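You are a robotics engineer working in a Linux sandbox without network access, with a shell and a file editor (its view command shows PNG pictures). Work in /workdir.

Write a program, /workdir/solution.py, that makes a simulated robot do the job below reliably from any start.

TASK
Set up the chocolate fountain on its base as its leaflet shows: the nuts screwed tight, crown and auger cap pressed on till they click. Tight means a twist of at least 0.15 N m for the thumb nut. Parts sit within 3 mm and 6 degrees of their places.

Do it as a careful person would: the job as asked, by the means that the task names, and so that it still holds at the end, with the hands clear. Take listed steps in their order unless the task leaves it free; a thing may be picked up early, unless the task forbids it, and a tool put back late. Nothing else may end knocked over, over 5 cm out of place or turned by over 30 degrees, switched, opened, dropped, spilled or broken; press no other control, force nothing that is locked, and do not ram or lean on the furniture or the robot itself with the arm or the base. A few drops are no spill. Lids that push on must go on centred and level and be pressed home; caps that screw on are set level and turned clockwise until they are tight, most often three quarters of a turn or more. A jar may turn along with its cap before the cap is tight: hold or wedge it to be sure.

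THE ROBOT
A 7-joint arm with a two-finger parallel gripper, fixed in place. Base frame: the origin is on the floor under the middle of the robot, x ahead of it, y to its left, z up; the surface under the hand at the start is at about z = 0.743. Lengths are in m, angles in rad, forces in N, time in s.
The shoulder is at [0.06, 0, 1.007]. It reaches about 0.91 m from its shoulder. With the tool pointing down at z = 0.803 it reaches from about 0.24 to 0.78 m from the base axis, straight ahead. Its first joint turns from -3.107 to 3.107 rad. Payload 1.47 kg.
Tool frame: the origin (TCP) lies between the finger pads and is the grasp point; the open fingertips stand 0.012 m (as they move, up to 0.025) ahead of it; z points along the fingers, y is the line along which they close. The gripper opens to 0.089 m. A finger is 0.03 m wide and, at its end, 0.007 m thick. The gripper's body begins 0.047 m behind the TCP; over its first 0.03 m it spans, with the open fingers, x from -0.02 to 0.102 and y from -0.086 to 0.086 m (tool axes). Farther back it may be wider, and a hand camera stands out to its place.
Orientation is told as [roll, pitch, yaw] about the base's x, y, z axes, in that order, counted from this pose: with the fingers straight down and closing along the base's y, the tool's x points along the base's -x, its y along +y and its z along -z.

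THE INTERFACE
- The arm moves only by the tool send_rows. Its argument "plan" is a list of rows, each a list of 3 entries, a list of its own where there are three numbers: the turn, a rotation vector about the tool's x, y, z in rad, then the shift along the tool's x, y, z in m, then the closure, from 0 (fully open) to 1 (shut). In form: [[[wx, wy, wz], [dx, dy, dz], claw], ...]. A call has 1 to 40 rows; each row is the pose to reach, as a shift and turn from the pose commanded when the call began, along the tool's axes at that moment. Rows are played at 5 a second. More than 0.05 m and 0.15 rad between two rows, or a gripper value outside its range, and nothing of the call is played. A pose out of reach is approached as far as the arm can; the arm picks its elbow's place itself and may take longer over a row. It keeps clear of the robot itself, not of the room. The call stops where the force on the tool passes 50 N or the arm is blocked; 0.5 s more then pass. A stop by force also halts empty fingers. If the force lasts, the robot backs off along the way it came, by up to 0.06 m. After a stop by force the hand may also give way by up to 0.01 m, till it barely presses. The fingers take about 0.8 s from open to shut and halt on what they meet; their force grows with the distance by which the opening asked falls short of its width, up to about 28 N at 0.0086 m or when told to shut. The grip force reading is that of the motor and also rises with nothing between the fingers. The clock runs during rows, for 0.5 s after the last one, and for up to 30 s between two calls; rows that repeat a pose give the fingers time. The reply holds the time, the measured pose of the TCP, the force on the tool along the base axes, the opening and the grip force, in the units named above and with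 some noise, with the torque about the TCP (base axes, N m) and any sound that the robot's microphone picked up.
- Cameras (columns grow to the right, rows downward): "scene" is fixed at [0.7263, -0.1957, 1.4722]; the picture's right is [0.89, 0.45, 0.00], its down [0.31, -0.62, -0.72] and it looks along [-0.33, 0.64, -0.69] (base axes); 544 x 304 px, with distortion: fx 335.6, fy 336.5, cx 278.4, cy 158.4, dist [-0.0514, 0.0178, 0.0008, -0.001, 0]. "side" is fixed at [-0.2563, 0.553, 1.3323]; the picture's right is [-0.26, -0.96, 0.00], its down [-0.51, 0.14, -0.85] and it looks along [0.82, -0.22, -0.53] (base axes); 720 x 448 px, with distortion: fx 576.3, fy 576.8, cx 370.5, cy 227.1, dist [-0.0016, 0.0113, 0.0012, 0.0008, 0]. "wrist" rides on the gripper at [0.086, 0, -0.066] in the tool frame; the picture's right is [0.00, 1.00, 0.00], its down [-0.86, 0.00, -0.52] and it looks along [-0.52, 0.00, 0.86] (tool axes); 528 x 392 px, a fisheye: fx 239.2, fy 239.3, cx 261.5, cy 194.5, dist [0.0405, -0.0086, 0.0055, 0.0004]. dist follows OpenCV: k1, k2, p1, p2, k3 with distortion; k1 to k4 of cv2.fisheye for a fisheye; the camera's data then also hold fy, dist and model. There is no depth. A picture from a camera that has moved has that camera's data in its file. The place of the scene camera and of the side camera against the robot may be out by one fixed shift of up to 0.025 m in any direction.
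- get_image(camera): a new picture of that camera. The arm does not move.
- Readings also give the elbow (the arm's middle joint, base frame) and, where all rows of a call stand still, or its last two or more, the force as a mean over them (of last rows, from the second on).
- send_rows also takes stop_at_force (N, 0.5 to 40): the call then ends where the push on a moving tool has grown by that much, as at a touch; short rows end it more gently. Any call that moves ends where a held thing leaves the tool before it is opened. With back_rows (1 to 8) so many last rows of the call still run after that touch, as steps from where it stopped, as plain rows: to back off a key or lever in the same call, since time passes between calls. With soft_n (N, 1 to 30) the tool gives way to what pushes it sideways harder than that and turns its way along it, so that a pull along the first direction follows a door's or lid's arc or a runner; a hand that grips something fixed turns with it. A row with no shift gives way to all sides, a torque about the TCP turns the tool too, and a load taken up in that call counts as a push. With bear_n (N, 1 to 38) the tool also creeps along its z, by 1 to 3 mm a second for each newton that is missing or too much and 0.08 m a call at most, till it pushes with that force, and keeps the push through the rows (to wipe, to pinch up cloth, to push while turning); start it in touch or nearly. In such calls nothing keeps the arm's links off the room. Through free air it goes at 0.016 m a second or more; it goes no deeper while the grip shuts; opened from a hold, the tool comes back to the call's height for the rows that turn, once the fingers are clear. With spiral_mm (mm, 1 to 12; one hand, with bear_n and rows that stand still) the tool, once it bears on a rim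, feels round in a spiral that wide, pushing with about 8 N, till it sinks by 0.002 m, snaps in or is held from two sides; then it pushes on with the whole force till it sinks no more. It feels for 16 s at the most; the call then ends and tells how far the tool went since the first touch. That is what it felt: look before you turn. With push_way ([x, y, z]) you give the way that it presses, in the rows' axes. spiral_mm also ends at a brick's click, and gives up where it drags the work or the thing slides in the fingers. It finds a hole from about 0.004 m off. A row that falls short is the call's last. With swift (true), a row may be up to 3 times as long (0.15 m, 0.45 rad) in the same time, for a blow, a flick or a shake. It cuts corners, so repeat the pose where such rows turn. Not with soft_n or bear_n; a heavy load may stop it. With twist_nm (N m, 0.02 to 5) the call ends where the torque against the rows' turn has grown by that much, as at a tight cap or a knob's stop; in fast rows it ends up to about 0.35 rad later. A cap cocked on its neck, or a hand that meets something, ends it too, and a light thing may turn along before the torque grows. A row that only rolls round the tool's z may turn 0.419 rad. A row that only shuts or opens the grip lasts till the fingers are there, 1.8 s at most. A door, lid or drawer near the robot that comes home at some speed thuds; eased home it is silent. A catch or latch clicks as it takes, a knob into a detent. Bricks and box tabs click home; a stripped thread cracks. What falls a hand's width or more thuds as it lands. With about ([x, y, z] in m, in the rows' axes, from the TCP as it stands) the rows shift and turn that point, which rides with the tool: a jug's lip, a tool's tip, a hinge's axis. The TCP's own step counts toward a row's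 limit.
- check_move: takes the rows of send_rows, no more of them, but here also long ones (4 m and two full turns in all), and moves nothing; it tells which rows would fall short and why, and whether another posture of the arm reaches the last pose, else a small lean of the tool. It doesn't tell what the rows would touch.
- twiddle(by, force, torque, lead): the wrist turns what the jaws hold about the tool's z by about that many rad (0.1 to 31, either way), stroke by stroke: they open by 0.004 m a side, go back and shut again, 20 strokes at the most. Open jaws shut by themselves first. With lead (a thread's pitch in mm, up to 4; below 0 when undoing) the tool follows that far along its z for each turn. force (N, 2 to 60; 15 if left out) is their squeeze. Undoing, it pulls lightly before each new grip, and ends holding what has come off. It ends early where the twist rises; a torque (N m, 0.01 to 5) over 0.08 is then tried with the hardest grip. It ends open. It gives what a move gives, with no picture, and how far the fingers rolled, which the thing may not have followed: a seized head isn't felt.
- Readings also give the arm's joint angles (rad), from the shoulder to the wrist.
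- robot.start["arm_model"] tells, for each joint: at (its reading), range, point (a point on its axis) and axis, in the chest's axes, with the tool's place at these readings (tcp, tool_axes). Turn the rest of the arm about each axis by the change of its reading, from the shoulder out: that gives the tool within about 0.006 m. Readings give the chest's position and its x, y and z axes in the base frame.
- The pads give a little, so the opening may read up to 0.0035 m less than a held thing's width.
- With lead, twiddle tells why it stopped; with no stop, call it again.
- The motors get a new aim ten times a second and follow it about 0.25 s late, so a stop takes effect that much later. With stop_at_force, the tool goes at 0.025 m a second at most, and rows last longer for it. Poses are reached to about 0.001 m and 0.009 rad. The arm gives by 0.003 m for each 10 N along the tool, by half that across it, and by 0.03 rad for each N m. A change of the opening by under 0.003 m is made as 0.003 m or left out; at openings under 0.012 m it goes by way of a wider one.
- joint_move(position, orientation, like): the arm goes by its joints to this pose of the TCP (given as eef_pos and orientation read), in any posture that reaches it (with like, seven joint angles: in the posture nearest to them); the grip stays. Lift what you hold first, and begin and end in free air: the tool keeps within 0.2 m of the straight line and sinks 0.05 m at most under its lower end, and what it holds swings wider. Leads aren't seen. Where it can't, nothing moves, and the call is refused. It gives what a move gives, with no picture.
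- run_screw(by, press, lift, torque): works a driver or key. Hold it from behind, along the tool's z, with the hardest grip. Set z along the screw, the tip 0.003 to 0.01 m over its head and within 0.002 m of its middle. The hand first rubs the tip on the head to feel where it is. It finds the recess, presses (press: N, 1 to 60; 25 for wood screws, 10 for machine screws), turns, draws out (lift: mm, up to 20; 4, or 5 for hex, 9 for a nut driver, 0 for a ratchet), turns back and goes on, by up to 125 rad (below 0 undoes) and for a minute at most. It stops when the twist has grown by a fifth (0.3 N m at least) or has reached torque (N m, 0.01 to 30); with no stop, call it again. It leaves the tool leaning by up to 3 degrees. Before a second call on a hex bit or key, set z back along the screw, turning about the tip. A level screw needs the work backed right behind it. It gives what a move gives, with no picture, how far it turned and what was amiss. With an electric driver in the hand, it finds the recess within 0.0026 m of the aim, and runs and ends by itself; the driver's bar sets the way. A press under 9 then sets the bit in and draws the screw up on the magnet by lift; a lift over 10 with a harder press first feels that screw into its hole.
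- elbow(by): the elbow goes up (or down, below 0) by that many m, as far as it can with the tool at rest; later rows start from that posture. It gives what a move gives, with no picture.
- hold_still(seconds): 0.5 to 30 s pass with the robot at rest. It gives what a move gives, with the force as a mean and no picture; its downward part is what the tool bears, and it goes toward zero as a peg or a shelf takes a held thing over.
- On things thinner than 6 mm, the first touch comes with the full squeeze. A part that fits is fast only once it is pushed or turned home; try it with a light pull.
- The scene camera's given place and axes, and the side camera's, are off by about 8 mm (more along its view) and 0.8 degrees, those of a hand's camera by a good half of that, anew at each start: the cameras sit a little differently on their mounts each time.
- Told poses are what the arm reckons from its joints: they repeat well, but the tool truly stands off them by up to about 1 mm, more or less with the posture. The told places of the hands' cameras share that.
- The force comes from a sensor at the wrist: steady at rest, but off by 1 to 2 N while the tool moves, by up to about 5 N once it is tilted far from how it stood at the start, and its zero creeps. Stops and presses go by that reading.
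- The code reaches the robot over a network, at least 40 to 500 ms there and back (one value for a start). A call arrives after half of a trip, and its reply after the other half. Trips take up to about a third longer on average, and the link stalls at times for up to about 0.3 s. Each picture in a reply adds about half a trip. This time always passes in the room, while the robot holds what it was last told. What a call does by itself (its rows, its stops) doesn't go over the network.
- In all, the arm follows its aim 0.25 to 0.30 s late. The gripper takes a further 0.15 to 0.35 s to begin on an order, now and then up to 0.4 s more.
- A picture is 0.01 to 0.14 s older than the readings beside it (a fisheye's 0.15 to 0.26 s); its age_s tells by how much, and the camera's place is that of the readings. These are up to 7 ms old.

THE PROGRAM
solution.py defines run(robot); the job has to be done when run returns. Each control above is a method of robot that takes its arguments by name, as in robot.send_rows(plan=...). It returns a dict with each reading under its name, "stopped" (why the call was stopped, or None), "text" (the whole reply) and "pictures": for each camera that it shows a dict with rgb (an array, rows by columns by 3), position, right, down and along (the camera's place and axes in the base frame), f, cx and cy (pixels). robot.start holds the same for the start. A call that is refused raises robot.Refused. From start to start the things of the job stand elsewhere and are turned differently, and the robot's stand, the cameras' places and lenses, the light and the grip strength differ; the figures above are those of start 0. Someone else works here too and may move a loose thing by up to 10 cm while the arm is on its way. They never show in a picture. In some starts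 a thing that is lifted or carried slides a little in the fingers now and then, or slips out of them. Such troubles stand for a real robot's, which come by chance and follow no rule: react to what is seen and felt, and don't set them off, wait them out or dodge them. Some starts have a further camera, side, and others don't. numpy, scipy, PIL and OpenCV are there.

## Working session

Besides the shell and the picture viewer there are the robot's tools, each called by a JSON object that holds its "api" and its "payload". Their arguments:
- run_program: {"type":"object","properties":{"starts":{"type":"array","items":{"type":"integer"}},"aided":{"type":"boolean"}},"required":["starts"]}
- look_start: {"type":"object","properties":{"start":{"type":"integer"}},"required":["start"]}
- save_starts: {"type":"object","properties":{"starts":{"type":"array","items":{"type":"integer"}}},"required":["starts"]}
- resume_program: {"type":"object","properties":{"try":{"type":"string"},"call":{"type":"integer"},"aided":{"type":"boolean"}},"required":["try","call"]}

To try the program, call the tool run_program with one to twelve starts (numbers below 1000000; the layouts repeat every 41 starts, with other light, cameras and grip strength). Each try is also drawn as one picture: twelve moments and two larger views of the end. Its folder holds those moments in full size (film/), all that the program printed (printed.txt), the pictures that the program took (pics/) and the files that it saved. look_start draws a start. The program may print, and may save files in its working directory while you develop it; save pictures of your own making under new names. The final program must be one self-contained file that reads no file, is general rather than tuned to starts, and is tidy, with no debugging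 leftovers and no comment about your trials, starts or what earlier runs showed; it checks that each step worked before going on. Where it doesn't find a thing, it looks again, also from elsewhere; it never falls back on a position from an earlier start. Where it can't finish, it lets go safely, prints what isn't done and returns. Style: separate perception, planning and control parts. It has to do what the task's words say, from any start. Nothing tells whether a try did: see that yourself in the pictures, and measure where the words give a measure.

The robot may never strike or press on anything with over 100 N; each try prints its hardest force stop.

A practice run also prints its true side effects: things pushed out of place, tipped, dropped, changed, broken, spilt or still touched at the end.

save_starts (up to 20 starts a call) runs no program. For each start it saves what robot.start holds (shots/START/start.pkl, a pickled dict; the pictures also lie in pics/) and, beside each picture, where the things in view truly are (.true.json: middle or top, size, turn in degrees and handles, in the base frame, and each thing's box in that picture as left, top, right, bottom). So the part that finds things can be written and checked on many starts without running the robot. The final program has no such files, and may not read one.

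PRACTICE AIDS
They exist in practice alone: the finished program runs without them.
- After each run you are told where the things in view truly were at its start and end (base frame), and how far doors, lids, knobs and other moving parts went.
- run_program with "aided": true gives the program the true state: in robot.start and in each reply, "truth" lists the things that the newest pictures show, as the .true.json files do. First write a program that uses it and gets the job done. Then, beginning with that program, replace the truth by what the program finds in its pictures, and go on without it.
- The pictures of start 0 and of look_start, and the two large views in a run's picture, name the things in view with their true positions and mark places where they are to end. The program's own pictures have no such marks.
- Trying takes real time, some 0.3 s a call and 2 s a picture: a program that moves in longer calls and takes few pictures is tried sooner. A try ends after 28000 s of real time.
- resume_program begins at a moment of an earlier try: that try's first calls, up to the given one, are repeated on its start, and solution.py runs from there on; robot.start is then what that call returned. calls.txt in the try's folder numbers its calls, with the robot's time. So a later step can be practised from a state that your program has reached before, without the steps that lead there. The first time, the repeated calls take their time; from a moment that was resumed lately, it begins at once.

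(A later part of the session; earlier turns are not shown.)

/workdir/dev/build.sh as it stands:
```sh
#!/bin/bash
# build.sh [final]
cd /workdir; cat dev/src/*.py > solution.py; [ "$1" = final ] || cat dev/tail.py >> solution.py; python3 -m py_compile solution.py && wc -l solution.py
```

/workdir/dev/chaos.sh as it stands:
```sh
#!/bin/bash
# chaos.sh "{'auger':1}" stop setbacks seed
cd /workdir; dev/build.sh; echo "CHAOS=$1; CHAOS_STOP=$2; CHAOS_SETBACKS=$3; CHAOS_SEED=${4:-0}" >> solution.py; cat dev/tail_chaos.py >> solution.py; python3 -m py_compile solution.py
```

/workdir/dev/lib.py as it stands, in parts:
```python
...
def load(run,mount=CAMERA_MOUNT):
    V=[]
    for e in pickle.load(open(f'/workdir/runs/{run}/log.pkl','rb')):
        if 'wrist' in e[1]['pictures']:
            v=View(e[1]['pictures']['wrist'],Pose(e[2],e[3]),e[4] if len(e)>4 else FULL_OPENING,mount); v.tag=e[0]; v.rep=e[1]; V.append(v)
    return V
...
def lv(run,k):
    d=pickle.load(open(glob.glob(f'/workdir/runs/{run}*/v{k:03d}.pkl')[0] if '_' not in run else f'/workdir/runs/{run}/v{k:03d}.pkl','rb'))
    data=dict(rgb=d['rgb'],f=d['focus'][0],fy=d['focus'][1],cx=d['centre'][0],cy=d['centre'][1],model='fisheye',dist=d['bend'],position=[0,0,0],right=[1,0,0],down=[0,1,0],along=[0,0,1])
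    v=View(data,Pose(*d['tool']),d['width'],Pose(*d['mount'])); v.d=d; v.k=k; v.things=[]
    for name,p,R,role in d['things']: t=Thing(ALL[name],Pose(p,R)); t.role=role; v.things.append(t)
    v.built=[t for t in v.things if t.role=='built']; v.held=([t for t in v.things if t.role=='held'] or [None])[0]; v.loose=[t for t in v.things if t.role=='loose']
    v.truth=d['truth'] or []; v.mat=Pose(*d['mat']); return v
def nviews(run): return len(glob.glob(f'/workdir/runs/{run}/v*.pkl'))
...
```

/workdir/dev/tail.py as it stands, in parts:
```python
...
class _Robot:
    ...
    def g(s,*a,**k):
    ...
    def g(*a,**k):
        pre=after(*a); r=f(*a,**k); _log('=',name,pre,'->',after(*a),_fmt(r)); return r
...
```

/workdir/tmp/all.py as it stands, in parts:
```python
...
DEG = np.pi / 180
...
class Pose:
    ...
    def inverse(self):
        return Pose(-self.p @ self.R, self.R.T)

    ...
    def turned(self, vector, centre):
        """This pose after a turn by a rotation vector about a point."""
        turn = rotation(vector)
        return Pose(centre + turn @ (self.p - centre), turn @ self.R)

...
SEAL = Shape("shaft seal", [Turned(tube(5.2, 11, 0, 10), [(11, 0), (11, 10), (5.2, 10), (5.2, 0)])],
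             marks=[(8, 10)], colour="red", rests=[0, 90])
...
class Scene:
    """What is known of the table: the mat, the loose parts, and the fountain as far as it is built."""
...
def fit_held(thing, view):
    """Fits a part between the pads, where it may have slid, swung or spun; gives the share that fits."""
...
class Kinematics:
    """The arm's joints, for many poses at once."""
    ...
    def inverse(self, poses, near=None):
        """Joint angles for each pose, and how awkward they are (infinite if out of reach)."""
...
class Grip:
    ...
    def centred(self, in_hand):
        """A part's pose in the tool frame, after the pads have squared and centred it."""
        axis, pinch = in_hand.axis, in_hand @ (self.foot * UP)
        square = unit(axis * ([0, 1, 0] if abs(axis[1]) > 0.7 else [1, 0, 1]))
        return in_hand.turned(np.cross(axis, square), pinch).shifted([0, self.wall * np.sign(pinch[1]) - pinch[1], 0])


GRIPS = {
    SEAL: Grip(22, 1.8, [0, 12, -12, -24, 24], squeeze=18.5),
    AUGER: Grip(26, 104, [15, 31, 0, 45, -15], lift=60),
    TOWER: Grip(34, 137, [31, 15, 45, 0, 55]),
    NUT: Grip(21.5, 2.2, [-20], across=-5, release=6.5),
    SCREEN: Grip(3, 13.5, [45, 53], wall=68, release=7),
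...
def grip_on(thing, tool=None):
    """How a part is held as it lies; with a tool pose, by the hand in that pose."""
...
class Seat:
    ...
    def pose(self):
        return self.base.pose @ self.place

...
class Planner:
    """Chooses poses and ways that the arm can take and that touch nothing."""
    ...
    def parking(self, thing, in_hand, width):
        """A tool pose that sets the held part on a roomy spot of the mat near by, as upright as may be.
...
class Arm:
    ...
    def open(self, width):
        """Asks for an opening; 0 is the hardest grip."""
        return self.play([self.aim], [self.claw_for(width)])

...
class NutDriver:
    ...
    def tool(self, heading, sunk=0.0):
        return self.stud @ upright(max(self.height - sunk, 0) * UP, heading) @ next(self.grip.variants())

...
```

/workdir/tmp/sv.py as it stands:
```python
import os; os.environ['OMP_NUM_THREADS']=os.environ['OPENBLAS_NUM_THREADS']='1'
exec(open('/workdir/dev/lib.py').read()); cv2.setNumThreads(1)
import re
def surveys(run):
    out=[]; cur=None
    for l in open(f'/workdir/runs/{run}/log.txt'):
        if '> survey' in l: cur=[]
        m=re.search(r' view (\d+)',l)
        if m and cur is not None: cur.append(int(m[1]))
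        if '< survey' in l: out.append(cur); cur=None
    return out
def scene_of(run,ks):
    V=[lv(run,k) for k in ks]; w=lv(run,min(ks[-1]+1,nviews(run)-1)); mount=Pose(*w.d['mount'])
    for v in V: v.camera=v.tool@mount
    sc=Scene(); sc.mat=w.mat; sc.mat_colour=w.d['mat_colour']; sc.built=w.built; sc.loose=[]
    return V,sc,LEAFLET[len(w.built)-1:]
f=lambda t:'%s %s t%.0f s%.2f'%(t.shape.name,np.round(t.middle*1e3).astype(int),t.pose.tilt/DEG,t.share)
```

```bash
cd /workdir && rm -rf dev/src_042 && cp -r dev/src dev/src_042 && dev/chaos.sh "{'tower':0.55,'shaft seal':0.25,'auger':0.1,'crumb screen':0.25,'crown':0.65,'auger cap':0.25,'smallest tier':0.1,'large tier':0.1}" 13 6 5 && cat > tmp/names.py <<'EOF'
import ast,builtins,sys
src=open(sys.argv[1]).read(); T=ast.parse(src)
defined=set(dir(builtins))
for n in ast.walk(T):
    if isinstance(n,(ast.FunctionDef,ast.ClassDef)): defined.add(n.name)
    elif isinstance(n,ast.arg): defined.add(n.arg)
    elif isinstance(n,ast.Name) and isinstance(n.ctx,ast.Store): defined.add(n.id)
    elif isinstance(n,ast.alias): defined.add((n.asname or n.name).split('.')[0])
    elif isinstance(n,ast.ExceptHandler) and n.name: defined.add(n.name)
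used={n.id for n in ast.walk(T) if isinstance(n,ast.Name) and isinstance(n.ctx,ast.Load)}
attrs={n.attr for n in ast.walk(T) if isinstance(n,ast.Attribute) and isinstance(n.ctx,ast.Load)}
print('undefined',used-defined)
print('unused defs',[n.name for n in ast.walk(T) if isinstance(n,(ast.FunctionDef,ast.ClassDef)) and n.name not in used|attrs and not n.name.startswith('__')])
st={n.attr for n in ast.walk(T) if isinstance(n,ast.Attribute) and isinstance(n.ctx,ast.Store)}|{n.name for n in ast.walk(T) if isinstance(n,ast.FunctionDef)}|defined
print('self attrs never set',{n.attr for n in ast.walk(T) if isinstance(n,ast.Attribute) and isinstance(n.value,ast.Name) and n.value.id=='self'}-st)
print('attrs never read',{n.attr for n in ast.walk(T) if isinstance(n,ast.Attribute) and isinstance(n.ctx,ast.Store)}-attrs)
print('top names unused',[t.id for n in T.body if isinstance(n,ast.Assign) for t in n.targets if isinstance(t,ast.Name) and t.id not in used])
EOF
cat dev/src/*.py > tmp/final.py; python3 tmp/names.py tmp/final.py; grep -n "lost_over\|GRIPS\[" dev/src/*.py dev/tail*.py | cut -c1-150
```

```text
2752 solution.py
undefined set()
unused defs []
self attrs never set set()
attrs never read set()
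top names unused []
dev/src/42_planner.py:88:        return END_GRIPS[thing.shape]
dev/src/42_planner.py:91:    return LYING_TOWER_GRIP if thing.shape is TOWER and thing.toppled else GRIPS[thing.shape]
dev/src/42_planner.py:188:        width = GRIPS[seat.shape].release
dev/src/42_planner.py:226:        grip = GRIPS[thing.shape]
dev/src/42_planner.py:352:        grip, headings = GRIPS[NUT], np.arange(52, -53, -4) * DEG
dev/src/70_job.py:20:        self.grip = GRIPS[NUT]
dev/src/70_job.py:230:        if self.grip is not GRIPS[seat.shape] or self.held.toppled and seat.shape is not AUGER:
dev/src/70_job.py:233:            lean_off = righting_lean(self.in_hand.axis) - GRIPS[NUT].leans[0]
dev/src/70_job.py:234:            return abs(lean_off) < 7 * DEG and self.arm.width < GRIPS[NUT].width + 1 * MM
```

```bash
cd /workdir && python3 - <<'EOF'
exec(open('/workdir/tmp/sv.py').read())
s0=pickle.load(open('shots/0/start.pkl','rb')); K=Kinematics(s0)
run='041_start310'
for k in range(nviews(run)):
    v=lv(run,k)
    if v.held and v.held.shape is SEAL: break
print(k,f(v.held)); th=v.held; print(fit_held(th,v))
th.pose=th.pose.turned(np.pi/2*v.tool.R[:,0],th.middle); g=grip_on(th,v.tool); print(g.width); ih=g.centred(v.tool.inverse()@th.pose); print(ih.axis,ih@SEAL.middle); th.pose=v.tool@ih; print(fit_held(th,v),f(th))
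sc=Scene(); sc.mat=v.mat; sc.built=v.built; sc.loose=v.loose; P=Planner(K,sc); pk=P.parking(th,ih,g.release); print(pk.p,pk.tilt/DEG,(pk@ih).tilt/DEG,(pk@ih)@SEAL.middle)
# ordinary parkings
for k in range(0,nviews(run),3):
    v=lv(run,k)
    if v.held:
        sc.built=v.built; sc.loose=v.loose; ih=v.tool.inverse()@v.held.pose; t=time.time()
        try: pk=P.parking(v.held,ih,GRIPS[v.held.shape].release); print(v.held.shape.name,np.round(pk.p*1e3),'%.0f %.1f'%(180-pk.tilt/DEG,(pk@ih).tilt/DEG),'%.1fs'%(time.time()-t))
        except Trouble as e: print(v.held.shape.name,e)
EOF
```

```text
8 shaft seal [446 350 787] t1 s0.00
0.5167051470261684
0.01
[0. 1. 0.] [-0.    0.    0.02]
0.11001435754501401 shaft seal [445 350 787] t89 s0.11
[0.45 0.33 0.78] 180.0 90.00007744412018 [0.45 0.33 0.75]
shaft seal [448. 329. 773.] 12 0.0 0.7s
tower [429. 622. 909.] 31 0.0 0.4s
tower [425. 625. 911.] 31 0.4 0.4s
thumb nut [407. 285. 774.] 20 0.0 0.6s
crumb screen [198. 399. 785.] 45 1.0 0.5s
largest tier [256. 439. 785.] 62 0.1 0.4s
small tier [575. 108. 787.] 55 0.0 0.4s
smallest tier [461. 252. 789.] 35 0.1 0.4s
crown [416. 298. 778.] 25 0.0 0.6s
auger cap [415. 320. 788.] 25 0.1 0.5s
```

{"api": "run_program", "payload": {"starts": [400,401,403,405,407,409,412,415,418,424,430,436], "aided": true}}

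```text
start 400: the program ran to its end; ended at 2654 s after 1014 calls; force stops 0; side effects: none; picture: runs/042_start400/film.png
truly, at the start (base frame, m): fountain base middle [0.5, 0.419, 0.791], turned -45.0 degrees; shaft seal middle [0.276, 0.583, 0.748], turned -11.0 degrees; fountain auger middle [0.344, 0.462, 0.824], turned -45.0 degrees; fountain tower middle [0.409, 0.613, 0.822], turned -165.0 degrees; crumb screen middle [0.215, 0.443, 0.755], turned -45.0 degrees; largest tier middle [0.683, 0.317, 0.756], turned 155.0 degrees; large tier middle [0.528, 0.113, 0.756], turned -45.0 degrees; small tier middle [0.556, 0.246, 0.756], turned -44.0 degrees; smallest tier middle [0.441, 0.267, 0.756], turned -45.0 degrees; thumb nut middle [0.356, 0.253, 0.751], turned 72.0 degrees; thumb nut middle [0.375, 0.179, 0.751], turned 18.0 degrees; thumb nut middle [0.409, 0.209, 0.751], turned -107.0 degrees; fountain crown middle [0.334, 0.333, 0.754], turned -161.0 degrees; auger cap middle [0.443, 0.167, 0.757], turned 120.0 degrees
truly, at the end (base frame, m): fountain base middle [0.497, 0.428, 0.791], turned -42.0 degrees; shaft seal middle [0.497, 0.428, 0.821], turned 172.0 degrees; fountain auger middle [0.496, 0.428, 0.907], turned -42.0 degrees; fountain tower middle [0.486, 0.43, 0.894], turned 78.0 degrees; crumb screen middle [0.497, 0.427, 0.827], turned -70.0 degrees; largest tier middle [0.498, 0.427, 0.868], turned 170.0 degrees; large tier middle [0.543, 0.338, 0.852], turned 71.0 degrees; small tier middle [0.556, 0.246, 0.756], turned -44.0 degrees; smallest tier middle [0.441, 0.267, 0.756], turned -45.0 degrees; thumb nut middle [0.511, 0.381, 0.827], turned -150.0 degrees; thumb nut middle [0.449, 0.438, 0.827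], turned -97.0 degrees; thumb nut middle [0.53, 0.464, 0.827], turned 23.0 degrees; fountain crown middle [0.334, 0.333, 0.754], turned -161.0 degrees; auger cap middle [0.443, 0.167, 0.757], turned 120.0 degrees; lantern cell middle [0.662, 0.071, 0.774], turned -45.0 degrees; lantern cell middle [0.614, 0.022, 0.774], turned -45.0 degrees
chaos shaft seal 3 12
Once more: the shaft seal left the fingers.
Once more: the hand cannot get at the shaft seal.
Once more: the shaft seal is not to be found.
Once more: the crumb screen is no longer where it was.
chaos large tier 12 16
Once more: the large tier left the fingers.
Once more: the large tier is not to be found.
Once more: the large tier is not to be found.
Once more: the large tier is not to be found.
Once more: the large tier is not to be found.
Once more: the large tier is not to be found.
Once more: the large tier is not to be found.
chaos stop at 8
time 2654.1 calls 1014 views 190

start 401: the program ran to its end; ended at 2577 s after 890 calls; force stops 0; side effects: none; picture: runs/042_start401/film.png
truly, at the start (base frame, m): fountain base middle [0.606, 0.384, 0.791], turned -45.0 degrees; shaft seal middle [0.473, 0.496, 0.748], turned 28.0 degrees; fountain auger middle [0.451, 0.426, 0.824], turned -45.0 degrees; fountain tower middle [0.499, 0.608, 0.822], turned 32.0 degrees; crumb screen middle [0.314, 0.408, 0.755], turned -44.0 degrees; largest tier middle [0.824, 0.301, 0.756], turned -43.0 degrees; large tier middle [0.634, 0.078, 0.756], turned -45.0 degrees; small tier middle [0.71, 0.212, 0.756], turned -176.0 degrees; smallest tier middle [0.547, 0.232, 0.756], turned -45.0 degrees; thumb nut middle [0.54, 0.139, 0.751], turned -88.0 degrees; thumb nut middle [0.442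, 0.161, 0.749], turned -149.0 degrees; thumb nut middle [0.473, 0.291, 0.751], turned 52.0 degrees; fountain crown middle [0.407, 0.322, 0.754], turned -14.0 degrees; auger cap middle [0.601, 0.182, 0.757], turned 108.0 degrees; lantern cell middle [0.72, -0.013, 0.774], turned -45.0 degrees
truly, at the end (base frame, m): fountain base middle [0.606, 0.384, 0.791], turned -45.0 degrees; shaft seal middle [0.607, 0.384, 0.82], turned 12.0 degrees; fountain auger middle [0.606, 0.384, 0.906], turned -45.0 degrees; fountain tower middle [0.462, 0.594, 0.762], turned 81.0 degrees; crumb screen middle [0.314, 0.408, 0.755], turned -44.0 degrees; largest tier middle [0.824, 0.301, 0.756], turned -43.0 degrees; large tier middle [0.634, 0.078, 0.756], turned -45.0 degrees; small tier middle [0.71, 0.212, 0.756], turned -176.0 degrees; smallest tier middle [0.547, 0.232, 0.756], turned -45.0 degrees; thumb nut middle [0.54, 0.139, 0.751], turned -88.0 degrees; thumb nut middle [0.442, 0.161, 0.749], turned -149.0 degrees; thumb nut middle [0.473, 0.291, 0.751], turned 52.0 degrees; fountain crown middle [0.407, 0.322, 0.754], turned -14.0 degrees; auger cap middle [0.601, 0.182, 0.757], turned 108.0 degrees
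chaos tower 9 18
Once more: the tower left the fingers.
Once more: a tall part is no longer where it was.
Once more: a tall part is no longer where it was.
Once more: a tall part is no longer where it was.
Once more: the tower cannot be gripped as it has to be.
Once more: a tall part is no longer where it was.
Once more: a tall part is no longer where it was.
chaos stop at 2
time 2577.1 calls 890 views 221

start 403: the program ran to its end; ended at 914 s after 297 calls; force stops 0; side effects: none; picture: runs/042_start403/film.png
truly, at the start (base frame, m): fountain base middle [0.606, 0.313, 0.791], turned -45.0 degrees; shaft seal middle [0.381, 0.191, 0.748], turned 40.0 degrees; fountain auger middle [0.451, 0.356, 0.824], turned -45.0 degrees; fountain tower middle [0.466, 0.486, 0.822], turned -24.0 degrees; crumb screen middle [0.315, 0.306, 0.755], turned -23.0 degrees; largest tier middle [0.784, 0.202, 0.756], turned -122.0 degrees; large tier middle [0.634, 0.007, 0.756], turned -45.0 degrees; small tier middle [0.655, 0.133, 0.756], turned -45.0 degrees; smallest tier middle [0.454, 0.233, 0.756], turned 35.0 degrees; thumb nut middle [0.401, 0.399, 0.751], turned -166.0 degrees; thumb nut middle [0.437, 0.101, 0.75], turned -8.0 degrees; thumb nut middle [0.576, 0.107, 0.751], turned 54.0 degrees; fountain crown middle [0.711, 0.066, 0.754], turned 39.0 degrees; auger cap middle [0.551, 0.187, 0.757], turned 78.0 degrees; lantern cell middle [0.72, -0.084, 0.774], turned -45.0 degrees; lantern cell middle [0.768, -0.036, 0.774], turned -45.0 degrees
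truly, at the end (base frame, m): fountain base middle [0.606, 0.313, 0.791], turned -45.0 degrees; shaft seal middle [0.462, 0.233, 0.748], turned 59.0 degrees; fountain auger middle [0.451, 0.356, 0.824], turned -45.0 degrees; fountain tower middle [0.466, 0.486, 0.822], turned -24.0 degrees; crumb screen middle [0.315, 0.306, 0.755], turned -23.0 degrees; largest tier middle [0.784, 0.202, 0.756], turned -122.0 degrees; large tier middle [0.634, 0.007, 0.756], turned -45.0 degrees; small tier middle [0.655, 0.133, 0.756], turned -45.0 degrees; smallest tier middle [0.454, 0.233, 0.756], turned 35.0 degrees; thumb nut middle [0.401, 0.399, 0.751], turned -166.0 degrees; thumb nut middle [0.437, 0.101, 0.75], turned -8.0 degrees; thumb nut middle [0.576, 0.107, 0.751], turned 54.0 degrees; fountain crown middle [0.711, 0.066, 0.754], turned 39.0 degrees; auger cap middle [0.551, 0.187, 0.757], turned 78.0 degrees; lantern cell middle [0.768, -0.036, 0.774], turned -45.0 degrees; lantern cell middle [0.72, -0.084, 0.774], turned -45.0 degrees
chaos shaft seal 4 13
Once more: the shaft seal left the fingers.
Once more: the shaft seal is no longer where it was.
Once more: the shaft seal is not to be found.
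Once more: the shaft seal is not to be found.
Once more: the shaft seal is not to be found.
Once more: the shaft seal is not to be found.
Once more: the shaft seal is not to be found.
chaos stop at 0
time 914.0 calls 297 views 82

start 405: the program ran to its end; ended at 1278 s after 400 calls; force stops 0; side effects: cf tower on the floor; picture: runs/042_start405/film.png
truly, at the start (base frame, m): fountain base middle [0.5, 0.419, 0.791], turned -45.0 degrees; shaft seal middle [0.434, 0.552, 0.748], turned 173.0 degrees; fountain auger middle [0.344, 0.462, 0.824], turned -45.0 degrees; fountain tower middle [0.33, 0.594, 0.822], turned 135.0 degrees; crumb screen middle [0.215, 0.436, 0.755], turned -41.0 degrees; largest tier middle [0.665, 0.311, 0.756], turned -131.0 degrees; large tier middle [0.5, 0.091, 0.756], turned -129.0 degrees; small tier middle [0.537, 0.223, 0.756], turned -47.0 degrees; smallest tier middle [0.428, 0.277, 0.756], turned -54.0 degrees; thumb nut middle [0.435, 0.182, 0.751], turned -42.0 degrees; thumb nut middle [0.287, 0.285, 0.751], turned -127.0 degrees; thumb nut middle [0.379, 0.212, 0.751], turned -179.0 degrees; fountain crown middle [0.366, 0.345, 0.754], turned -43.0 degrees; auger cap middle [0.6, 0.17, 0.757], turned 141.0 degrees; lantern cell middle [0.614, 0.022, 0.774], turned -45.0 degrees
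truly, at the end (base frame, m): fountain base middle [0.5, 0.419, 0.791], turned -45.0 degrees; shaft seal middle [0.5, 0.419, 0.82], turned 162.0 degrees; fountain auger middle [0.5, 0.419, 0.906], turned -44.0 degrees; fountain tower middle [0.626, 1.243, 0.02], turned 177.0 degrees; crumb screen middle [0.215, 0.436, 0.755], turned -41.0 degrees; largest tier middle [0.665, 0.311, 0.756], turned -131.0 degrees; large tier middle [0.5, 0.091, 0.756], turned -129.0 degrees; small tier middle [0.537, 0.223, 0.756], turned -47.0 degrees; smallest tier middle [0.428, 0.277, 0.756], turned -54.0 degrees; thumb nut middle [0.435, 0.182, 0.751], turned -42.0 degrees; thumb nut middle [0.287, 0.285, 0.751], turned -127.0 degrees; thumb nut middle [0.379, 0.212, 0.751], turned -179.0 degrees; fountain crown middle [0.366, 0.345, 0.754], turned -43.0 degrees; auger cap middle [0.6, 0.17, 0.757], turned 141.0 degrees; chocolate fountain leaflet middle [0.747, 0.486, 0.873], turned -45.0 degrees; lantern cell middle [0.662, 0.071, 0.774], turned -45.0 degrees
chaos tower 4 16
Once more: the tower left the fingers.
Once more: the tower is not to be found.
Once more: the tower is not to be found.
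Once more: the tower is not to be found.
Once more: the tower is not to be found.
Once more: the tower is not to be found.
Once more: the tower is not to be found.
chaos stop at 2
time 1277.9 calls 400 views 102

start 407: the program ran to its end; ended at 2696 s after 1058 calls; force stops 0; side effects: none; picture: runs/042_start407/film.png
truly, at the start (base frame, m): fountain base middle [0.465, 0.384, 0.791], turned -45.0 degrees; shaft seal middle [0.276, 0.31, 0.748], turned 44.0 degrees; fountain auger middle [0.309, 0.426, 0.824], turned -45.0 degrees; fountain tower middle [0.35, 0.573, 0.822], turned 32.0 degrees; crumb screen middle [0.182, 0.404, 0.755], turned -45.0 degrees; largest tier middle [0.642, 0.239, 0.756], turned -45.0 degrees; large tier middle [0.486, 0.043, 0.756], turned 89.0 degrees; small tier middle [0.513, 0.204, 0.756], turned -45.0 degrees; smallest tier middle [0.401, 0.24, 0.756], turned -43.0 degrees; thumb nut middle [0.233, 0.23, 0.748], turned -51.0 degrees; thumb nut middle [0.575, 0.144, 0.751], turned 110.0 degrees; thumb nut middle [0.607, 0.094, 0.75], turned -137.0 degrees; fountain crown middle [0.321, 0.166, 0.754], turned -10.0 degrees; auger cap middle [0.409, 0.131, 0.757], turned -43.0 degrees; chocolate fountain leaflet middle [0.741, 0.541, 0.873], turned -45.0 degrees
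truly, at the end (base frame, m): fountain base middle [0.465, 0.384, 0.791], turned -45.0 degrees; shaft seal middle [0.465, 0.384, 0.82], turned -110.0 degrees; fountain auger middle [0.465, 0.384, 0.906], turned -44.0 degrees; fountain tower middle [0.473, 0.393, 0.894], turned -45.0 degrees; crumb screen middle [0.464, 0.384, 0.827], turned -76.0 degrees; largest tier middle [0.464, 0.384, 0.865], turned -21.0 degrees; large tier middle [0.465, 0.384, 0.894], turned 156.0 degrees; small tier middle [0.465, 0.384, 0.921], turned -30.0 degrees; smallest tier middle [0.464, 0.384, 0.947], turned -38.0 degrees; thumb nut middle [0.499, 0.418, 0.827], turned -113.0 degrees; thumb nut middle [0.417, 0.396, 0.827], turned -4.0 degrees; thumb nut middle [0.477, 0.336, 0.827], turned 120.0 degrees; fountain crown middle [0.465, 0.384, 0.975], turned 142.0 degrees; auger cap middle [0.465, 0.384, 0.986], turned -19.0 degrees; chocolate fountain leaflet middle [0.741, 0.541, 0.873], turned -45.0 degrees
chaos shaft seal 3 10
Once more: the shaft seal left the fingers.
chaos large tier 7 16
Once more: the large tier left the fingers.
chaos crown 8 15
Once more: the crown left the fingers.
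Once more: the crown is no longer where it was.
time 2696.0 calls 1058 views 177

start 409: the program ran to its end; ended at 1274 s after 418 calls; force stops 0; side effects: cf tower on the floor; picture: runs/042_start409/film.png
truly, at the start (base frame, m): fountain base middle [0.546, -0.193, 0.791], turned -90.0 degrees; shaft seal middle [0.28, -0.102, 0.747], turned -27.0 degrees; fountain auger middle [0.47, -0.067, 0.824], turned -90.0 degrees; fountain tower middle [0.598, 0.006, 0.822], turned -66.0 degrees; crumb screen middle [0.365, 0.011, 0.755], turned -90.0 degrees; largest tier middle [0.639, -0.4, 0.756], turned -1.0 degrees; large tier middle [0.353, -0.443, 0.756], turned -90.0 degrees; small tier middle [0.509, -0.394, 0.756], turned -79.0 degrees; smallest tier middle [0.362, -0.227, 0.756], turned -102.0 degrees; thumb nut middle [0.472, 0.039, 0.751], turned -147.0 degrees; thumb nut middle [0.51, -0.497, 0.751], turned -26.0 degrees; thumb nut middle [0.364, -0.344, 0.751], turned -96.0 degrees; fountain crown middle [0.389, -0.13, 0.754], turned -66.0 degrees; auger cap middle [0.289, -0.334, 0.757], turned 165.0 degrees; lantern cell middle [0.418, -0.568, 0.774], turned -90.0 degrees; lantern cell middle [0.35, -0.568, 0.774], turned -90.0 degrees
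truly, at the end (base frame, m): fountain base middle [0.546, -0.193, 0.791], turned -90.0 degrees; shaft seal middle [0.547, -0.193, 0.82], turned -32.0 degrees; fountain auger middle [0.546, -0.193, 0.906], turned -91.0 degrees; crumb screen middle [0.365, 0.011, 0.755], turned -90.0 degrees; largest tier middle [0.639, -0.4, 0.756], turned -1.0 degrees; large tier middle [0.353, -0.443, 0.756], turned -90.0 degrees; small tier middle [0.509, -0.394, 0.756], turned -79.0 degrees; smallest tier middle [0.362, -0.227, 0.756], turned -102.0 degrees; thumb nut middle [0.472, 0.039, 0.751], turned -147.0 degrees; thumb nut middle [0.51, -0.497, 0.751], turned -26.0 degrees; thumb nut middle [0.364, -0.344, 0.751], turned -96.0 degrees; fountain crown middle [0.389, -0.13, 0.754], turned -66.0 degrees; auger cap middle [0.289, -0.334, 0.757], turned 165.0 degrees
chaos tower 6 14
Once more: the tower left the fingers.
Once more: the tower is not to be found.
Once more: the tower is not to be found.
Once more: the tower is not to be found.
Once more: the tower is not to be found.
Once more: the tower is not to be found.
Once more: the tower is not to be found.
chaos stop at 2
time 1274.3 calls 418 views 104

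start 412: the program ran to its end; ended at 2566 s after 991 calls; force stops 0; side effects: none; picture: runs/042_start412/film.png
truly, at the start (base frame, m): fountain base middle [0.506, 0.427, 0.791], turned 46.0 degrees; shaft seal middle [0.415, 0.52, 0.748], turned -90.0 degrees; fountain auger middle [0.309, 0.426, 0.824], turned -45.0 degrees; fountain tower middle [0.27, 0.51, 0.822], turned -48.0 degrees; crumb screen middle [0.174, 0.41, 0.755], turned -44.0 degrees; largest tier middle [0.666, 0.278, 0.756], turned 93.0 degrees; large tier middle [0.494, 0.043, 0.756], turned 110.0 degrees; small tier middle [0.484, 0.222, 0.756], turned -49.0 degrees; smallest tier middle [0.367, 0.254, 0.756], turned 146.0 degrees; thumb nut middle [0.259, 0.24, 0.751], turned 70.0 degrees; thumb nut middle [0.346, 0.165, 0.751], turned -60.0 degrees; thumb nut middle [0.223, 0.299, 0.751], turned 19.0 degrees; fountain crown middle [0.297, 0.347, 0.754], turned -116.0 degrees; auger cap middle [0.569, 0.147, 0.757], turned 108.0 degrees; lantern cell middle [0.578, -0.013, 0.774], turned -45.0 degrees; lantern cell middle [0.627, 0.035, 0.774], turned -45.0 degrees
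truly, at the end (base frame, m): fountain base middle [0.501, 0.425, 0.791], turned 45.0 degrees; shaft seal middle [0.501, 0.425, 0.82], turned -138.0 degrees; fountain auger middle [0.501, 0.425, 0.906], turned -45.0 degrees; fountain tower middle [0.513, 0.428, 0.894], turned -76.0 degrees; crumb screen middle [0.501, 0.426, 0.827], turned -77.0 degrees; largest tier middle [0.501, 0.425, 0.865], turned 117.0 degrees; large tier middle [0.502, 0.425, 0.894], turned 154.0 degrees; small tier middle [0.502, 0.425, 0.921], turned -35.0 degrees; smallest tier middle [0.501, 0.426, 0.947], turned 150.0 degrees; thumb nut middle [0.548, 0.437, 0.827], turned 0.0 degrees; thumb nut middle [0.488, 0.378, 0.827], turned 72.0 degrees; thumb nut middle [0.466, 0.46, 0.827], turned 78.0 degrees; fountain crown middle [0.501, 0.425, 0.975], turned 58.0 degrees; auger cap middle [0.501, 0.425, 0.986], turned -38.0 degrees; chocolate fountain leaflet middle [0.696, 0.573, 0.873], turned -52.0 degrees
Once more: the shaft seal did not come up: stopped in row 1: the held thing left the tool; the commanded pose is now the measured one.
chaos crown 6 15
Once more: the crown left the fingers.
chaos auger cap 8 15
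Once more: the auger cap left the fingers.
time 2565.4 calls 991 views 157

start 415: the program ran to its end; ended at 3826 s after 1538 calls; force stops 0; side effects: cf cap on the floor; picture: runs/042_start415/film.png
truly, at the start (base frame, m): fountain base middle [0.535, 0.384, 0.791], turned -45.0 degrees; shaft seal middle [0.295, 0.291, 0.748], turned -45.0 degrees; fountain auger middle [0.38, 0.426, 0.824], turned -45.0 degrees; fountain tower middle [0.354, 0.537, 0.822], turned -146.0 degrees; crumb screen middle [0.25, 0.407, 0.755], turned -45.0 degrees; largest tier middle [0.737, 0.289, 0.756], turned -8.0 degrees; large tier middle [0.549, 0.042, 0.756], turned -101.0 degrees; small tier middle [0.584, 0.204, 0.756], turned -45.0 degrees; smallest tier middle [0.477, 0.232, 0.756], turned -45.0 degrees; thumb nut middle [0.464, 0.506, 0.751], turned -120.0 degrees; thumb nut middle [0.346, 0.204, 0.751], turned 144.0 degrees; thumb nut middle [0.655, 0.156, 0.751], turned 119.0 degrees; fountain crown middle [0.407, 0.287, 0.754], turned 16.0 degrees; auger cap middle [0.432, 0.171, 0.757], turned -92.0 degrees
truly, at the end (base frame, m): 
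chaos tower 12 15
Once more: the tower left the fingers.
Once more: the tower is not to be found.
Once more: a tall part is no longer where it was.
Once more: the tower is not to be found.
chaos crumb screen 3 15
Once more: the crumb screen left the fingers.
chaos crown 8 13
Once more: the crown left the fingers.
chaos auger cap 4 14
Once more: the auger cap left the fingers.
Once more: the auger cap is not to be found.
Once more: the auger cap is not to be found.
Once more: the auger cap is not to be found.
Once more: the auger cap is not to be found.
Once more: the auger cap is not to be found.
Once more: the auger cap is not to be found.
chaos stop at 12
time 3825.8 calls 1538 views 309

start 418: the program ran to its end; ended at 1527 s after 700 calls; force stops 0; side effects: none; picture: runs/042_start418/film.png
truly, at the start (base frame, m): fountain base middle [0.55, -0.157, 0.791], turned -90.0 degrees; shaft seal middle [0.458, 0.066, 0.748], turned -132.0 degrees; fountain auger middle [0.47, -0.017, 0.824], turned -90.0 degrees; fountain tower middle [0.568, 0.021, 0.822], turned -143.0 degrees; crumb screen middle [0.335, 0.07, 0.755], turned 169.0 degrees; largest tier middle [0.573, -0.385, 0.756], turned -90.0 degrees; large tier middle [0.353, -0.393, 0.756], turned -90.0 degrees; small tier middle [0.457, -0.319, 0.756], turned -90.0 degrees; smallest tier middle [0.39, -0.207, 0.756], turned -71.0 degrees; thumb nut middle [0.473, -0.397, 0.751], turned -117.0 degrees; thumb nut middle [0.319, -0.201, 0.751], turned -96.0 degrees; thumb nut middle [0.278, -0.26, 0.75], turned 125.0 degrees; fountain crown middle [0.299, -0.071, 0.754], turned -78.0 degrees; auger cap middle [0.403, -0.056, 0.757], turned 110.0 degrees; chocolate fountain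 leaflet middle [0.809, -0.122, 0.873], turned -84.0 degrees
truly, at the end (base frame, m): fountain base middle [0.55, -0.157, 0.791], turned -90.0 degrees; shaft seal middle [0.55, -0.157, 0.82], turned -162.0 degrees; fountain auger middle [0.55, -0.157, 0.906], turned -88.0 degrees; fountain tower middle [0.543, -0.167, 0.894], turned 150.0 degrees; crumb screen middle [0.55, -0.157, 0.827], turned 138.0 degrees; largest tier middle [0.549, -0.156, 0.865], turned -70.0 degrees; large tier middle [0.55, -0.157, 0.894], turned -50.0 degrees; small tier middle [0.55, -0.157, 0.921], turned -70.0 degrees; smallest tier middle [0.549, -0.157, 0.947], turned -16.0 degrees; thumb nut middle [0.599, -0.157, 0.827], turned 26.0 degrees; thumb nut middle [0.525, -0.2, 0.827], turned -115.0 degrees; thumb nut middle [0.525, -0.115, 0.827], turned -130.0 degrees; fountain crown middle [0.549, -0.157, 0.975], turned -80.0 degrees; auger cap middle [0.549, -0.157, 0.986], turned 100.0 degrees; chocolate fountain leaflet middle [0.809, -0.122, 0.873], turned -84.0 degrees
chaos smallest tier 6 12
Once more: the smallest tier left the fingers.
Once more: the smallest tier did not come up: stopped in row 7: the held thing left the tool; the commanded pose is now the measured one.
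Once more: the smallest tier left the fingers.
time 1527.3 calls 700 views 99

start 424: the program ran to its end; ended at 1958 s after 875 calls; force stops 0; side effects: none; picture: runs/042_start424/film.png
truly, at the start (base frame, m): fountain base middle [0.535, 0.455, 0.791], turned -45.0 degrees; shaft seal middle [0.283, 0.604, 0.748], turned 111.0 degrees; fountain auger middle [0.38, 0.497, 0.824], turned -45.0 degrees; fountain tower middle [0.427, 0.611, 0.822], turned 96.0 degrees; crumb screen middle [0.253, 0.451, 0.755], turned -118.0 degrees; largest tier middle [0.774, 0.352, 0.756], turned 43.0 degrees; large tier middle [0.557, 0.193, 0.756], turned -52.0 degrees; small tier middle [0.663, 0.268, 0.756], turned -121.0 degrees; smallest tier middle [0.452, 0.278, 0.756], turned -44.0 degrees; thumb nut middle [0.332, 0.283, 0.751], turned 119.0 degrees; thumb nut middle [0.419, 0.184, 0.748], turned 33.0 degrees; thumb nut middle [0.37, 0.236, 0.75], turned -116.0 degrees; fountain crown middle [0.38, 0.388, 0.754], turned -52.0 degrees; auger cap middle [0.407, 0.325, 0.757], turned 137.0 degrees; lantern cell middle [0.649, 0.058, 0.774], turned -45.0 degrees; lantern cell middle [0.697, 0.106, 0.774], turned -45.0 degrees
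truly, at the end (base frame, m): fountain base middle [0.554, 0.44, 0.791], turned -47.0 degrees; shaft seal middle [0.554, 0.44, 0.82], turned 90.0 degrees; fountain auger middle [0.554, 0.44, 0.906], turned -43.0 degrees; fountain tower middle [0.543, 0.444, 0.894], turned 73.0 degrees; crumb screen middle [0.554, 0.441, 0.827], turned 15.0 degrees; largest tier middle [0.554, 0.441, 0.865], turned 67.0 degrees; large tier middle [0.554, 0.44, 0.894], turned -28.0 degrees; small tier middle [0.554, 0.441, 0.921], turned -108.0 degrees; smallest tier middle [0.554, 0.441, 0.947], turned -44.0 degrees; thumb nut middle [0.59, 0.474, 0.827], turned -28.0 degrees; thumb nut middle [0.565, 0.392, 0.827], turned -52.0 degrees; thumb nut middle [0.507, 0.454, 0.827], turned -12.0 degrees; fountain crown middle [0.554, 0.44, 0.975], turned -57.0 degrees; auger cap middle [0.554, 0.44, 0.986], turned 130.0 degrees; chocolate fountain leaflet middle [0.731, 0.697, 0.873], turned -47.0 degrees
chaos shaft seal 10 13
Once more: the shaft seal left the fingers.
chaos tower 11 14
Once more: the tower left the fingers.
chaos crumb screen 10 15
Once more: the crumb screen left the fingers.
chaos smallest tier 5 14
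Once more: the smallest tier left the fingers.
time 1958.2 calls 875 views 129

start 430: the program ran to its end; ended at 1906 s after 767 calls; force stops 0; side effects: none; picture: runs/042_start430/film.png
truly, at the start (base frame, m): fountain base middle [0.552, -0.095, 0.791], turned -92.0 degrees; shaft seal middle [0.39, -0.002, 0.748], turned 112.0 degrees; fountain auger middle [0.47, 0.033, 0.824], turned -90.0 degrees; fountain tower middle [0.648, 0.129, 0.821], turned -81.0 degrees; crumb screen middle [0.365, 0.111, 0.755], turned -90.0 degrees; largest tier middle [0.594, -0.327, 0.756], turned -83.0 degrees; large tier middle [0.353, -0.343, 0.756], turned -90.0 degrees; small tier middle [0.457, -0.269, 0.756], turned -90.0 degrees; smallest tier middle [0.491, 0.104, 0.756], turned 88.0 degrees; thumb nut middle [0.411, -0.194, 0.751], turned -74.0 degrees; thumb nut middle [0.274, -0.163, 0.75], turned -107.0 degrees; thumb nut middle [0.384, -0.067, 0.751], turned 103.0 degrees; fountain crown middle [0.346, -0.142, 0.754], turned -3.0 degrees; auger cap middle [0.441, -0.364, 0.757], turned -100.0 degrees
truly, at the end (base frame, m): fountain base middle [0.552, -0.094, 0.791], turned -92.0 degrees; shaft seal middle [0.551, -0.094, 0.82], turned 124.0 degrees; fountain auger middle [0.552, -0.094, 0.906], turned -92.0 degrees; fountain tower middle [0.563, -0.094, 0.894], turned -92.0 degrees; crumb screen middle [0.551, -0.093, 0.827], turned -122.0 degrees; largest tier middle [0.552, -0.093, 0.865], turned -56.0 degrees; large tier middle [0.552, -0.094, 0.894], turned -52.0 degrees; small tier middle [0.552, -0.094, 0.921], turned -97.0 degrees; smallest tier middle [0.551, -0.094, 0.947], turned 66.0 degrees; thumb nut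 middle [0.601, -0.096, 0.827], turned 49.0 degrees; thumb nut middle [0.526, -0.136, 0.827], turned 108.0 degrees; thumb nut middle [0.529, -0.051, 0.827], turned -74.0 degrees; fountain crown middle [0.551, -0.094, 0.975], turned 16.0 degrees; auger cap middle [0.551, -0.094, 0.986], turned -62.0 degrees; chocolate fountain leaflet middle [0.859, -0.103, 0.873], turned -90.0 degrees
chaos shaft seal 2 9
Once more: the shaft seal left the fingers.
Once more: the small tier has slid in the fingers.
time 1906.2 calls 767 views 109

start 436: the program ran to its end; ended at 1001 s after 305 calls; force stops 0; side effects: none; picture: runs/042_start436/film.png
truly, at the start (base frame, m): fountain base middle [0.535, 0.313, 0.791], turned -45.0 degrees; shaft seal middle [0.351, 0.29, 0.748], turned 75.0 degrees; fountain auger middle [0.38, 0.356, 0.824], turned -45.0 degrees; fountain tower middle [0.46, 0.553, 0.82], turned -125.0 degrees; crumb screen middle [0.25, 0.337, 0.755], turned -45.0 degrees; largest tier middle [0.723, 0.203, 0.756], turned -19.0 degrees; large tier middle [0.563, 0.007, 0.756], turned -45.0 degrees; small tier middle [0.595, 0.127, 0.756], turned -47.0 degrees; smallest tier middle [0.469, 0.142, 0.756], turned -51.0 degrees; thumb nut middle [0.342, 0.405, 0.751], turned 18.0 degrees; thumb nut middle [0.424, 0.376, 0.751], turned 138.0 degrees; thumb nut middle [0.399, 0.095, 0.751], turned -38.0 degrees; fountain crown middle [0.408, 0.225, 0.754], turned 169.0 degrees; auger cap middle [0.5, 0.068, 0.757], turned -72.0 degrees; lantern cell middle [0.649, -0.084, 0.774], turned -45.0 degrees
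truly, at the end (base frame, m): fountain base middle [0.535, 0.313, 0.791], turned -45.0 degrees; shaft seal middle [0.468, 0.296, 0.825], turned 62.0 degrees; fountain auger middle [0.38, 0.356, 0.824], turned -45.0 degrees; fountain tower middle [0.46, 0.553, 0.82], turned -125.0 degrees; crumb screen middle [0.25, 0.337, 0.755], turned -45.0 degrees; largest tier middle [0.723, 0.203, 0.756], turned -19.0 degrees; large tier middle [0.563, 0.007, 0.756], turned -45.0 degrees; small tier middle [0.595, 0.127, 0.756], turned -47.0 degrees; smallest tier middle [0.469, 0.142, 0.756], turned -51.0 degrees; thumb nut middle [0.342, 0.405, 0.751], turned 18.0 degrees; thumb nut middle [0.424, 0.376, 0.751], turned 138.0 degrees; thumb nut middle [0.399, 0.095, 0.751], turned -38.0 degrees; fountain crown middle [0.408, 0.225, 0.754], turned 169.0 degrees; auger cap middle [0.5, 0.068, 0.757], turned -72.0 degrees; lantern cell middle [0.697, -0.036, 0.774], turned -45.0 degrees; lantern cell middle [0.649, -0.084, 0.774], turned -45.0 degrees
Once more: the shaft seal is no longer where it was.
chaos shaft seal 6 11
Once more: the shaft seal left the fingers.
Once more: the hand cannot get at the toppled shaft seal.
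Once more: the hand cannot get at the toppled shaft seal.
Once more: the hand cannot get at the toppled shaft seal.
Once more: the hand cannot get at the toppled shaft seal.
Once more: the hand cannot get at the shaft seal.
chaos stop at 0
time 1000.5 calls 305 views 83
```

```bash
cd /workdir; ls runs | tail -13; cat dev/L; grep -v "^ *[0-9]* *[0-9.]* *\. " runs/042_start401/log.txt | grep -n "survey\|TROUBLE\|GONE\|refit\|put_down\|pick\|fit_held\|close_on" | cut -c1-230 | sed -n '14,90p'
```

```text
041_start325
042_start400
042_start401
042_start403
042_start405
042_start407
042_start409
042_start412
042_start415
042_start418
042_start424
042_start430
042_start436
#!/bin/bash
# L run [from to] : log without robot calls ; with from/to: all lines of those call numbers
f=$(ls -d /workdir/runs/$1* | head -1)/log.txt
if [ -z "$2" ]; then grep -vE '^ *[0-9]+ +[0-9.]+ +(\. |view|[<>] travel|< (bring|release|pick))' $f | cut -c1-${W:-200} | sed 's/  */ /g'
else awk -v a=$2 -v b=${3:-99999} '$1>=a && $1<=b' $f | cut -c1-${W:-200} | sed 's/  */ /g'; fi
83:  87  178.0    > close_on <<run_path>.Grip object at 0x7f756ddab250>
84:  88  179.5    < close_on True  cpu0
86:  91  183.2    = fit_held <auger [451.6 426.1 803.7] t0.2 y-45.7 s0.52> -> <auger [451.7 425.8 803.8] t0.2 y-45.7 s0.59> 0.5890
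87:  91  183.2   < pick   cpu3
94:  95  189.6    = fit_held <auger [608.9 382.4 844.4] t0.3 y-55.3 s0.59> -> <auger [609.  382.7 844.4] t0.3 y-55.3 s0.62> 0.6190
112: 107  216.6   > pick <tower [506.2 597.2 740.6] t0.2 y2.3 s0.73> seat[607.6 382.7 813.9]
118: 111  225.0    = refit <tower [506.2 597.2 740.6] t0.2 y2.3 s0.73> -> <tower [506.3 596.9 741.5] t0.2 y2.1 s0.60> True
122: 114  229.5    = refit <tower [506.3 596.9 741.5] t0.2 y2.1 s0.60> -> <tower [506.5 596.9 742.1] t0.3 y2.2 s0.63> True
125: 116  235.2    > close_on <<run_path>.Grip object at 0x7f756ddab4d0>
126: 117  237.2    < close_on True  cpu0
128: 120  240.5    = fit_held <tower [505.9 596.  781.6] t0.2 y2.1 s0.63> -> <tower [506.  595.8 781.2] t0.1 y1.8 s0.58> 0.5821
129: 120  240.5   < pick   cpu4
132: 123  248.5    TROUBLE bring the tower left the fingers
136: 126  253.1   > survey [tower thumb nut thumb nut thumb nut crumb screen largest tier large tier small tier smallest tier crown auger cap]
176: 165  355.9   < survey  [<base [606.7 382.9 813.9] t0.0 y44.9 s0.54> <shaft seal [606.7 382.9 813.9] t0.0 s0.78> <auger [606.7 382.9 823.9] t0.0 y-44.5 s0.54> <crumb screen [314.4 408.4 742.1] t0.2 s0.69> <smallest tier [547.4
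179: 165  355.9   > pick <tower [527.2 445.2 776.2] t96.6 y-61.8 s0.38> seat[606.7 382.9 813.4]
183: 168  391.1    = refit <tower [527.2 445.2 776.2] t96.6 y-61.8 s0.38> -> <tower [526.2 443.5 777.2] t96.6 y-62.7 s0.42> True
189: 173  400.6    = refit <tower [526.2 443.5 777.2] t96.6 y-62.7 s0.42> -> <tower [527.  443.7 776.7] t97.7 y-62.2 s0.48> True
193: 176  405.3    = refit <tower [527.  443.7 776.7] t97.7 y-62.2 s0.48> -> <tower [527.3 443.5 776.7] t97.4 y-62.1 s0.48> True
196: 178  411.1    > close_on <<run_path>.Grip object at 0x7f756d8a14a0>
197: 179  413.1    < close_on True  cpu0
199: 182  416.4    = fit_held <tower [527.6 443.3 816.4] t97.3 y-61.8 s0.48> -> <tower [527.6 443.3 815.9] t96.5 y-61.9 s0.55> 0.5529
200: 182  416.4   < pick   cpu5
201: 182  416.4   > put_down
206: 186  428.0   < put_down   cpu1
207: 186  428.0   > survey [tower thumb nut thumb nut thumb nut crumb screen largest tier large tier small tier smallest tier crown auger cap]
236: 215  507.4    = GONE <tower [702.8 224.2 743. ] t6.3 y-0.8 s0.33>
243: 218  513.0   < survey  [<base [606.6 383.9 814.4] t0.0 y45.0 s0.54> <shaft seal [606.6 383.9 814.4] t0.0 s0.78> <auger [606.6 383.9 824.4] t0.0 y-44.5 s0.54> <crumb screen [314.7 408.5 742.6] t0.2 s0.66> <largest tier [825.2 
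244: 218  513.0   > pick <tower [534.  558.1 775. ] t96.7 y-18.8 s0.48> seat[606.6 383.9 813.9]
248: 222  551.0    TROUBLE pick a tall part is no longer where it was
252: 225  555.7   > survey [tower thumb nut thumb nut thumb nut crumb screen largest tier large tier small tier smallest tier crown auger cap]
290: 263  650.1   < survey  [<base [607.  382.5 813.9] t0.0 y45.0 s0.54> <shaft seal [607.  382.5 813.9] t0.0 s0.78> <auger [607.  382.5 823.9] t0.0 y-44.4 s0.54> <crumb screen [314.7 408.8 742.4] t0.1 s0.75> <largest tier [823.9 
293: 263  650.1   > pick <tower [533.6 558.4 775.8] t95.9 y-16.9 s0.41> seat[607.  382.5 813.4]
297: 267  688.9    = refit <tower [533.6 558.4 775.8] t95.9 y-16.9 s0.41> -> <tower [531.1 557.6 777. ] t98.2 y-19.6 s0.55> True
303: 271  699.9    = refit <tower [531.1 557.6 777. ] t98.2 y-19.6 s0.55> -> <tower [531.5 557.4 777. ] t97.6 y-18.4 s0.50> True
307: 274  704.6    = refit <tower [531.5 557.4 777. ] t97.6 y-18.4 s0.50> -> <tower [531.5 557.4 777. ] t97.5 y-18.3 s0.46> True
310: 276  710.4    > close_on <<run_path>.Grip object at 0x7f756d8a14a0>
311: 277  712.4    < close_on True  cpu0
313: 280  715.7    = fit_held <tower [531.6 556.9 816.2] t97.3 y-18.3 s0.46> -> <tower [534.3 556.  814.5] t96.2 y-18.1 s0.60> 0.5957
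314: 280  715.7   < pick   cpu4
315: 280  715.7   > put_down
320: 284  726.2   < put_down   cpu1
321: 284  726.2   > survey [tower thumb nut thumb nut thumb nut crumb screen largest tier large tier small tier smallest tier crown auger cap]
356: 314  807.5   < survey  [<base [606.7 382.3 813.7] t0.0 y44.4 s0.54> <shaft seal [606.7 382.3 813.7] t0.0 s0.78> <auger [606.7 382.3 823.7] t0.0 y-45.1 s0.54> <crumb screen [314.2 407.3 742.1] t0.5 s0.70> <smallest tier [547.1
357: 314  807.5   > pick <tower [533.7 557.7 774.7] t96.5 y-18.3 s0.44> seat[606.7 382.3 813.2]
361: 317  844.8    = refit <tower [533.7 557.7 774.7] t96.5 y-18.3 s0.44> -> <tower [532.  556.7 776.8] t98.5 y-20.1 s0.56> True
369: 322  859.5    = refit <tower [532.  556.7 776.8] t98.5 y-20.1 s0.56> -> <tower [532.1 557.1 776.4] t97.9 y-19.5 s0.37> True
373: 325  864.1    = refit <tower [532.1 557.1 776.4] t97.9 y-19.5 s0.37> -> <tower [532.4 557.1 775.9] t97.6 y-18.6 s0.39> True
376: 327  869.8    > close_on <<run_path>.Grip object at 0x7f756d8a14a0>
377: 328  871.8    < close_on True  cpu0
379: 331  875.1    = fit_held <tower [532.7 557.  814.7] t97.3 y-18.5 s0.39> -> <tower [532.6 557.2 815.7] t97.8 y-18.3 s0.43> 0.4262
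380: 331  875.1   < pick   cpu4
381: 331  875.1   > put_down
386: 335  885.7   < put_down   cpu1
387: 335  885.7   > survey [tower thumb nut thumb nut thumb nut crumb screen largest tier large tier small tier smallest tier crown auger cap]
413: 362  960.5    = GONE <tower [693.6 216.5 741.6] t1.9 y0.6 s0.31>
426: 372  980.9   < survey  [<base [606.6 382.9 813.9] t0.0 y44.8 s0.54> <shaft seal [606.6 382.9 813.9] t0.0 s0.78> <auger [606.6 382.9 823.9] t0.0 y-44.6 s0.54> <crumb screen [314.7 408.9 742.4] t0.3 s0.71> <crown [408.  322.2 7
427: 372  980.9   > pick <tower [535.2 558.4 776.5] t97.0 y-17.9 s0.45> seat[606.6 382.9 813.4]
431: 375 1017.0    TROUBLE pick a tall part is no longer where it was
435: 378 1021.7   > survey [tower thumb nut thumb nut thumb nut crumb screen largest tier large tier small tier smallest tier crown auger cap]
464: 405 1099.1    = GONE <tower [788.5 264.3 738.6] t0.9 y-15.1 s0.30>
471: 408 1104.6   < survey  [<base [607.3 382.9 814.1] t0.0 y44.7 s0.54> <shaft seal [607.3 382.9 814.1] t0.0 s0.78> <auger [607.3 382.9 824.1] t0.0 y-44.8 s0.54> <crumb screen [314.8 408.3 742.4] t0.1 s0.67> <smallest tier [547.5
474: 408 1104.6   > pick <tower [536.2 558.6 774.5] t96.3 y-17.4 s0.42> seat[607.3 382.9 813.6]
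478: 412 1143.3    TROUBLE pick a tall part is no longer where it was
482: 415 1147.8   > survey [tower thumb nut thumb nut thumb nut crumb screen largest tier large tier small tier smallest tier crown auger cap]
520: 450 1238.9   < survey  [<base [606.8 382.9 813.6] t0.0 y44.4 s0.54> <shaft seal [606.8 382.9 813.6] t0.0 s0.78> <auger [606.8 382.9 823.6] t0.0 y-45.0 s0.54> <crumb screen [314.5 408.3 742.2] t0.0 s0.61> <smallest tier [547.1
523: 450 1238.9   > pick <tower [535.7 557.9 775.2] t96.6 y-19.5 s0.46> seat[606.8 382.9 813.1]
527: 453 1276.0    = refit <tower [535.7 557.9 775.2] t96.6 y-19.5 s0.46> -> <tower [534.1 556.7 776.4] t98.4 y-19.9 s0.54> True
533: 457 1286.6    = refit <tower [534.1 556.7 776.4] t98.4 y-19.9 s0.54> -> <tower [534.2 556.9 776.1] t97.3 y-18.3 s0.52> True
537: 461 1292.3    = refit <tower [534.2 556.9 776.1] t97.3 y-18.3 s0.52> -> <tower [536.  556.4 775.1] t97.0 y-18.0 s0.51> True
540: 463 1297.7    > close_on <<run_path>.Grip object at 0x7f756d8a14a0>
541: 464 1299.6    < close_on True  cpu0
543: 467 1302.8    = fit_held <tower [536.4 556.3 814.7] t96.9 y-18.2 s0.51> -> <tower [536.4 556.6 814.3] t96.0 y-17.9 s0.58> 0.5842
544: 467 1302.8   < pick   cpu4
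545: 467 1302.8   > put_down
550: 471 1313.3   < put_down   cpu1
551: 471 1313.3   > survey [tower thumb nut thumb nut thumb nut crumb screen largest tier large tier small tier smallest tier crown auger cap]
```

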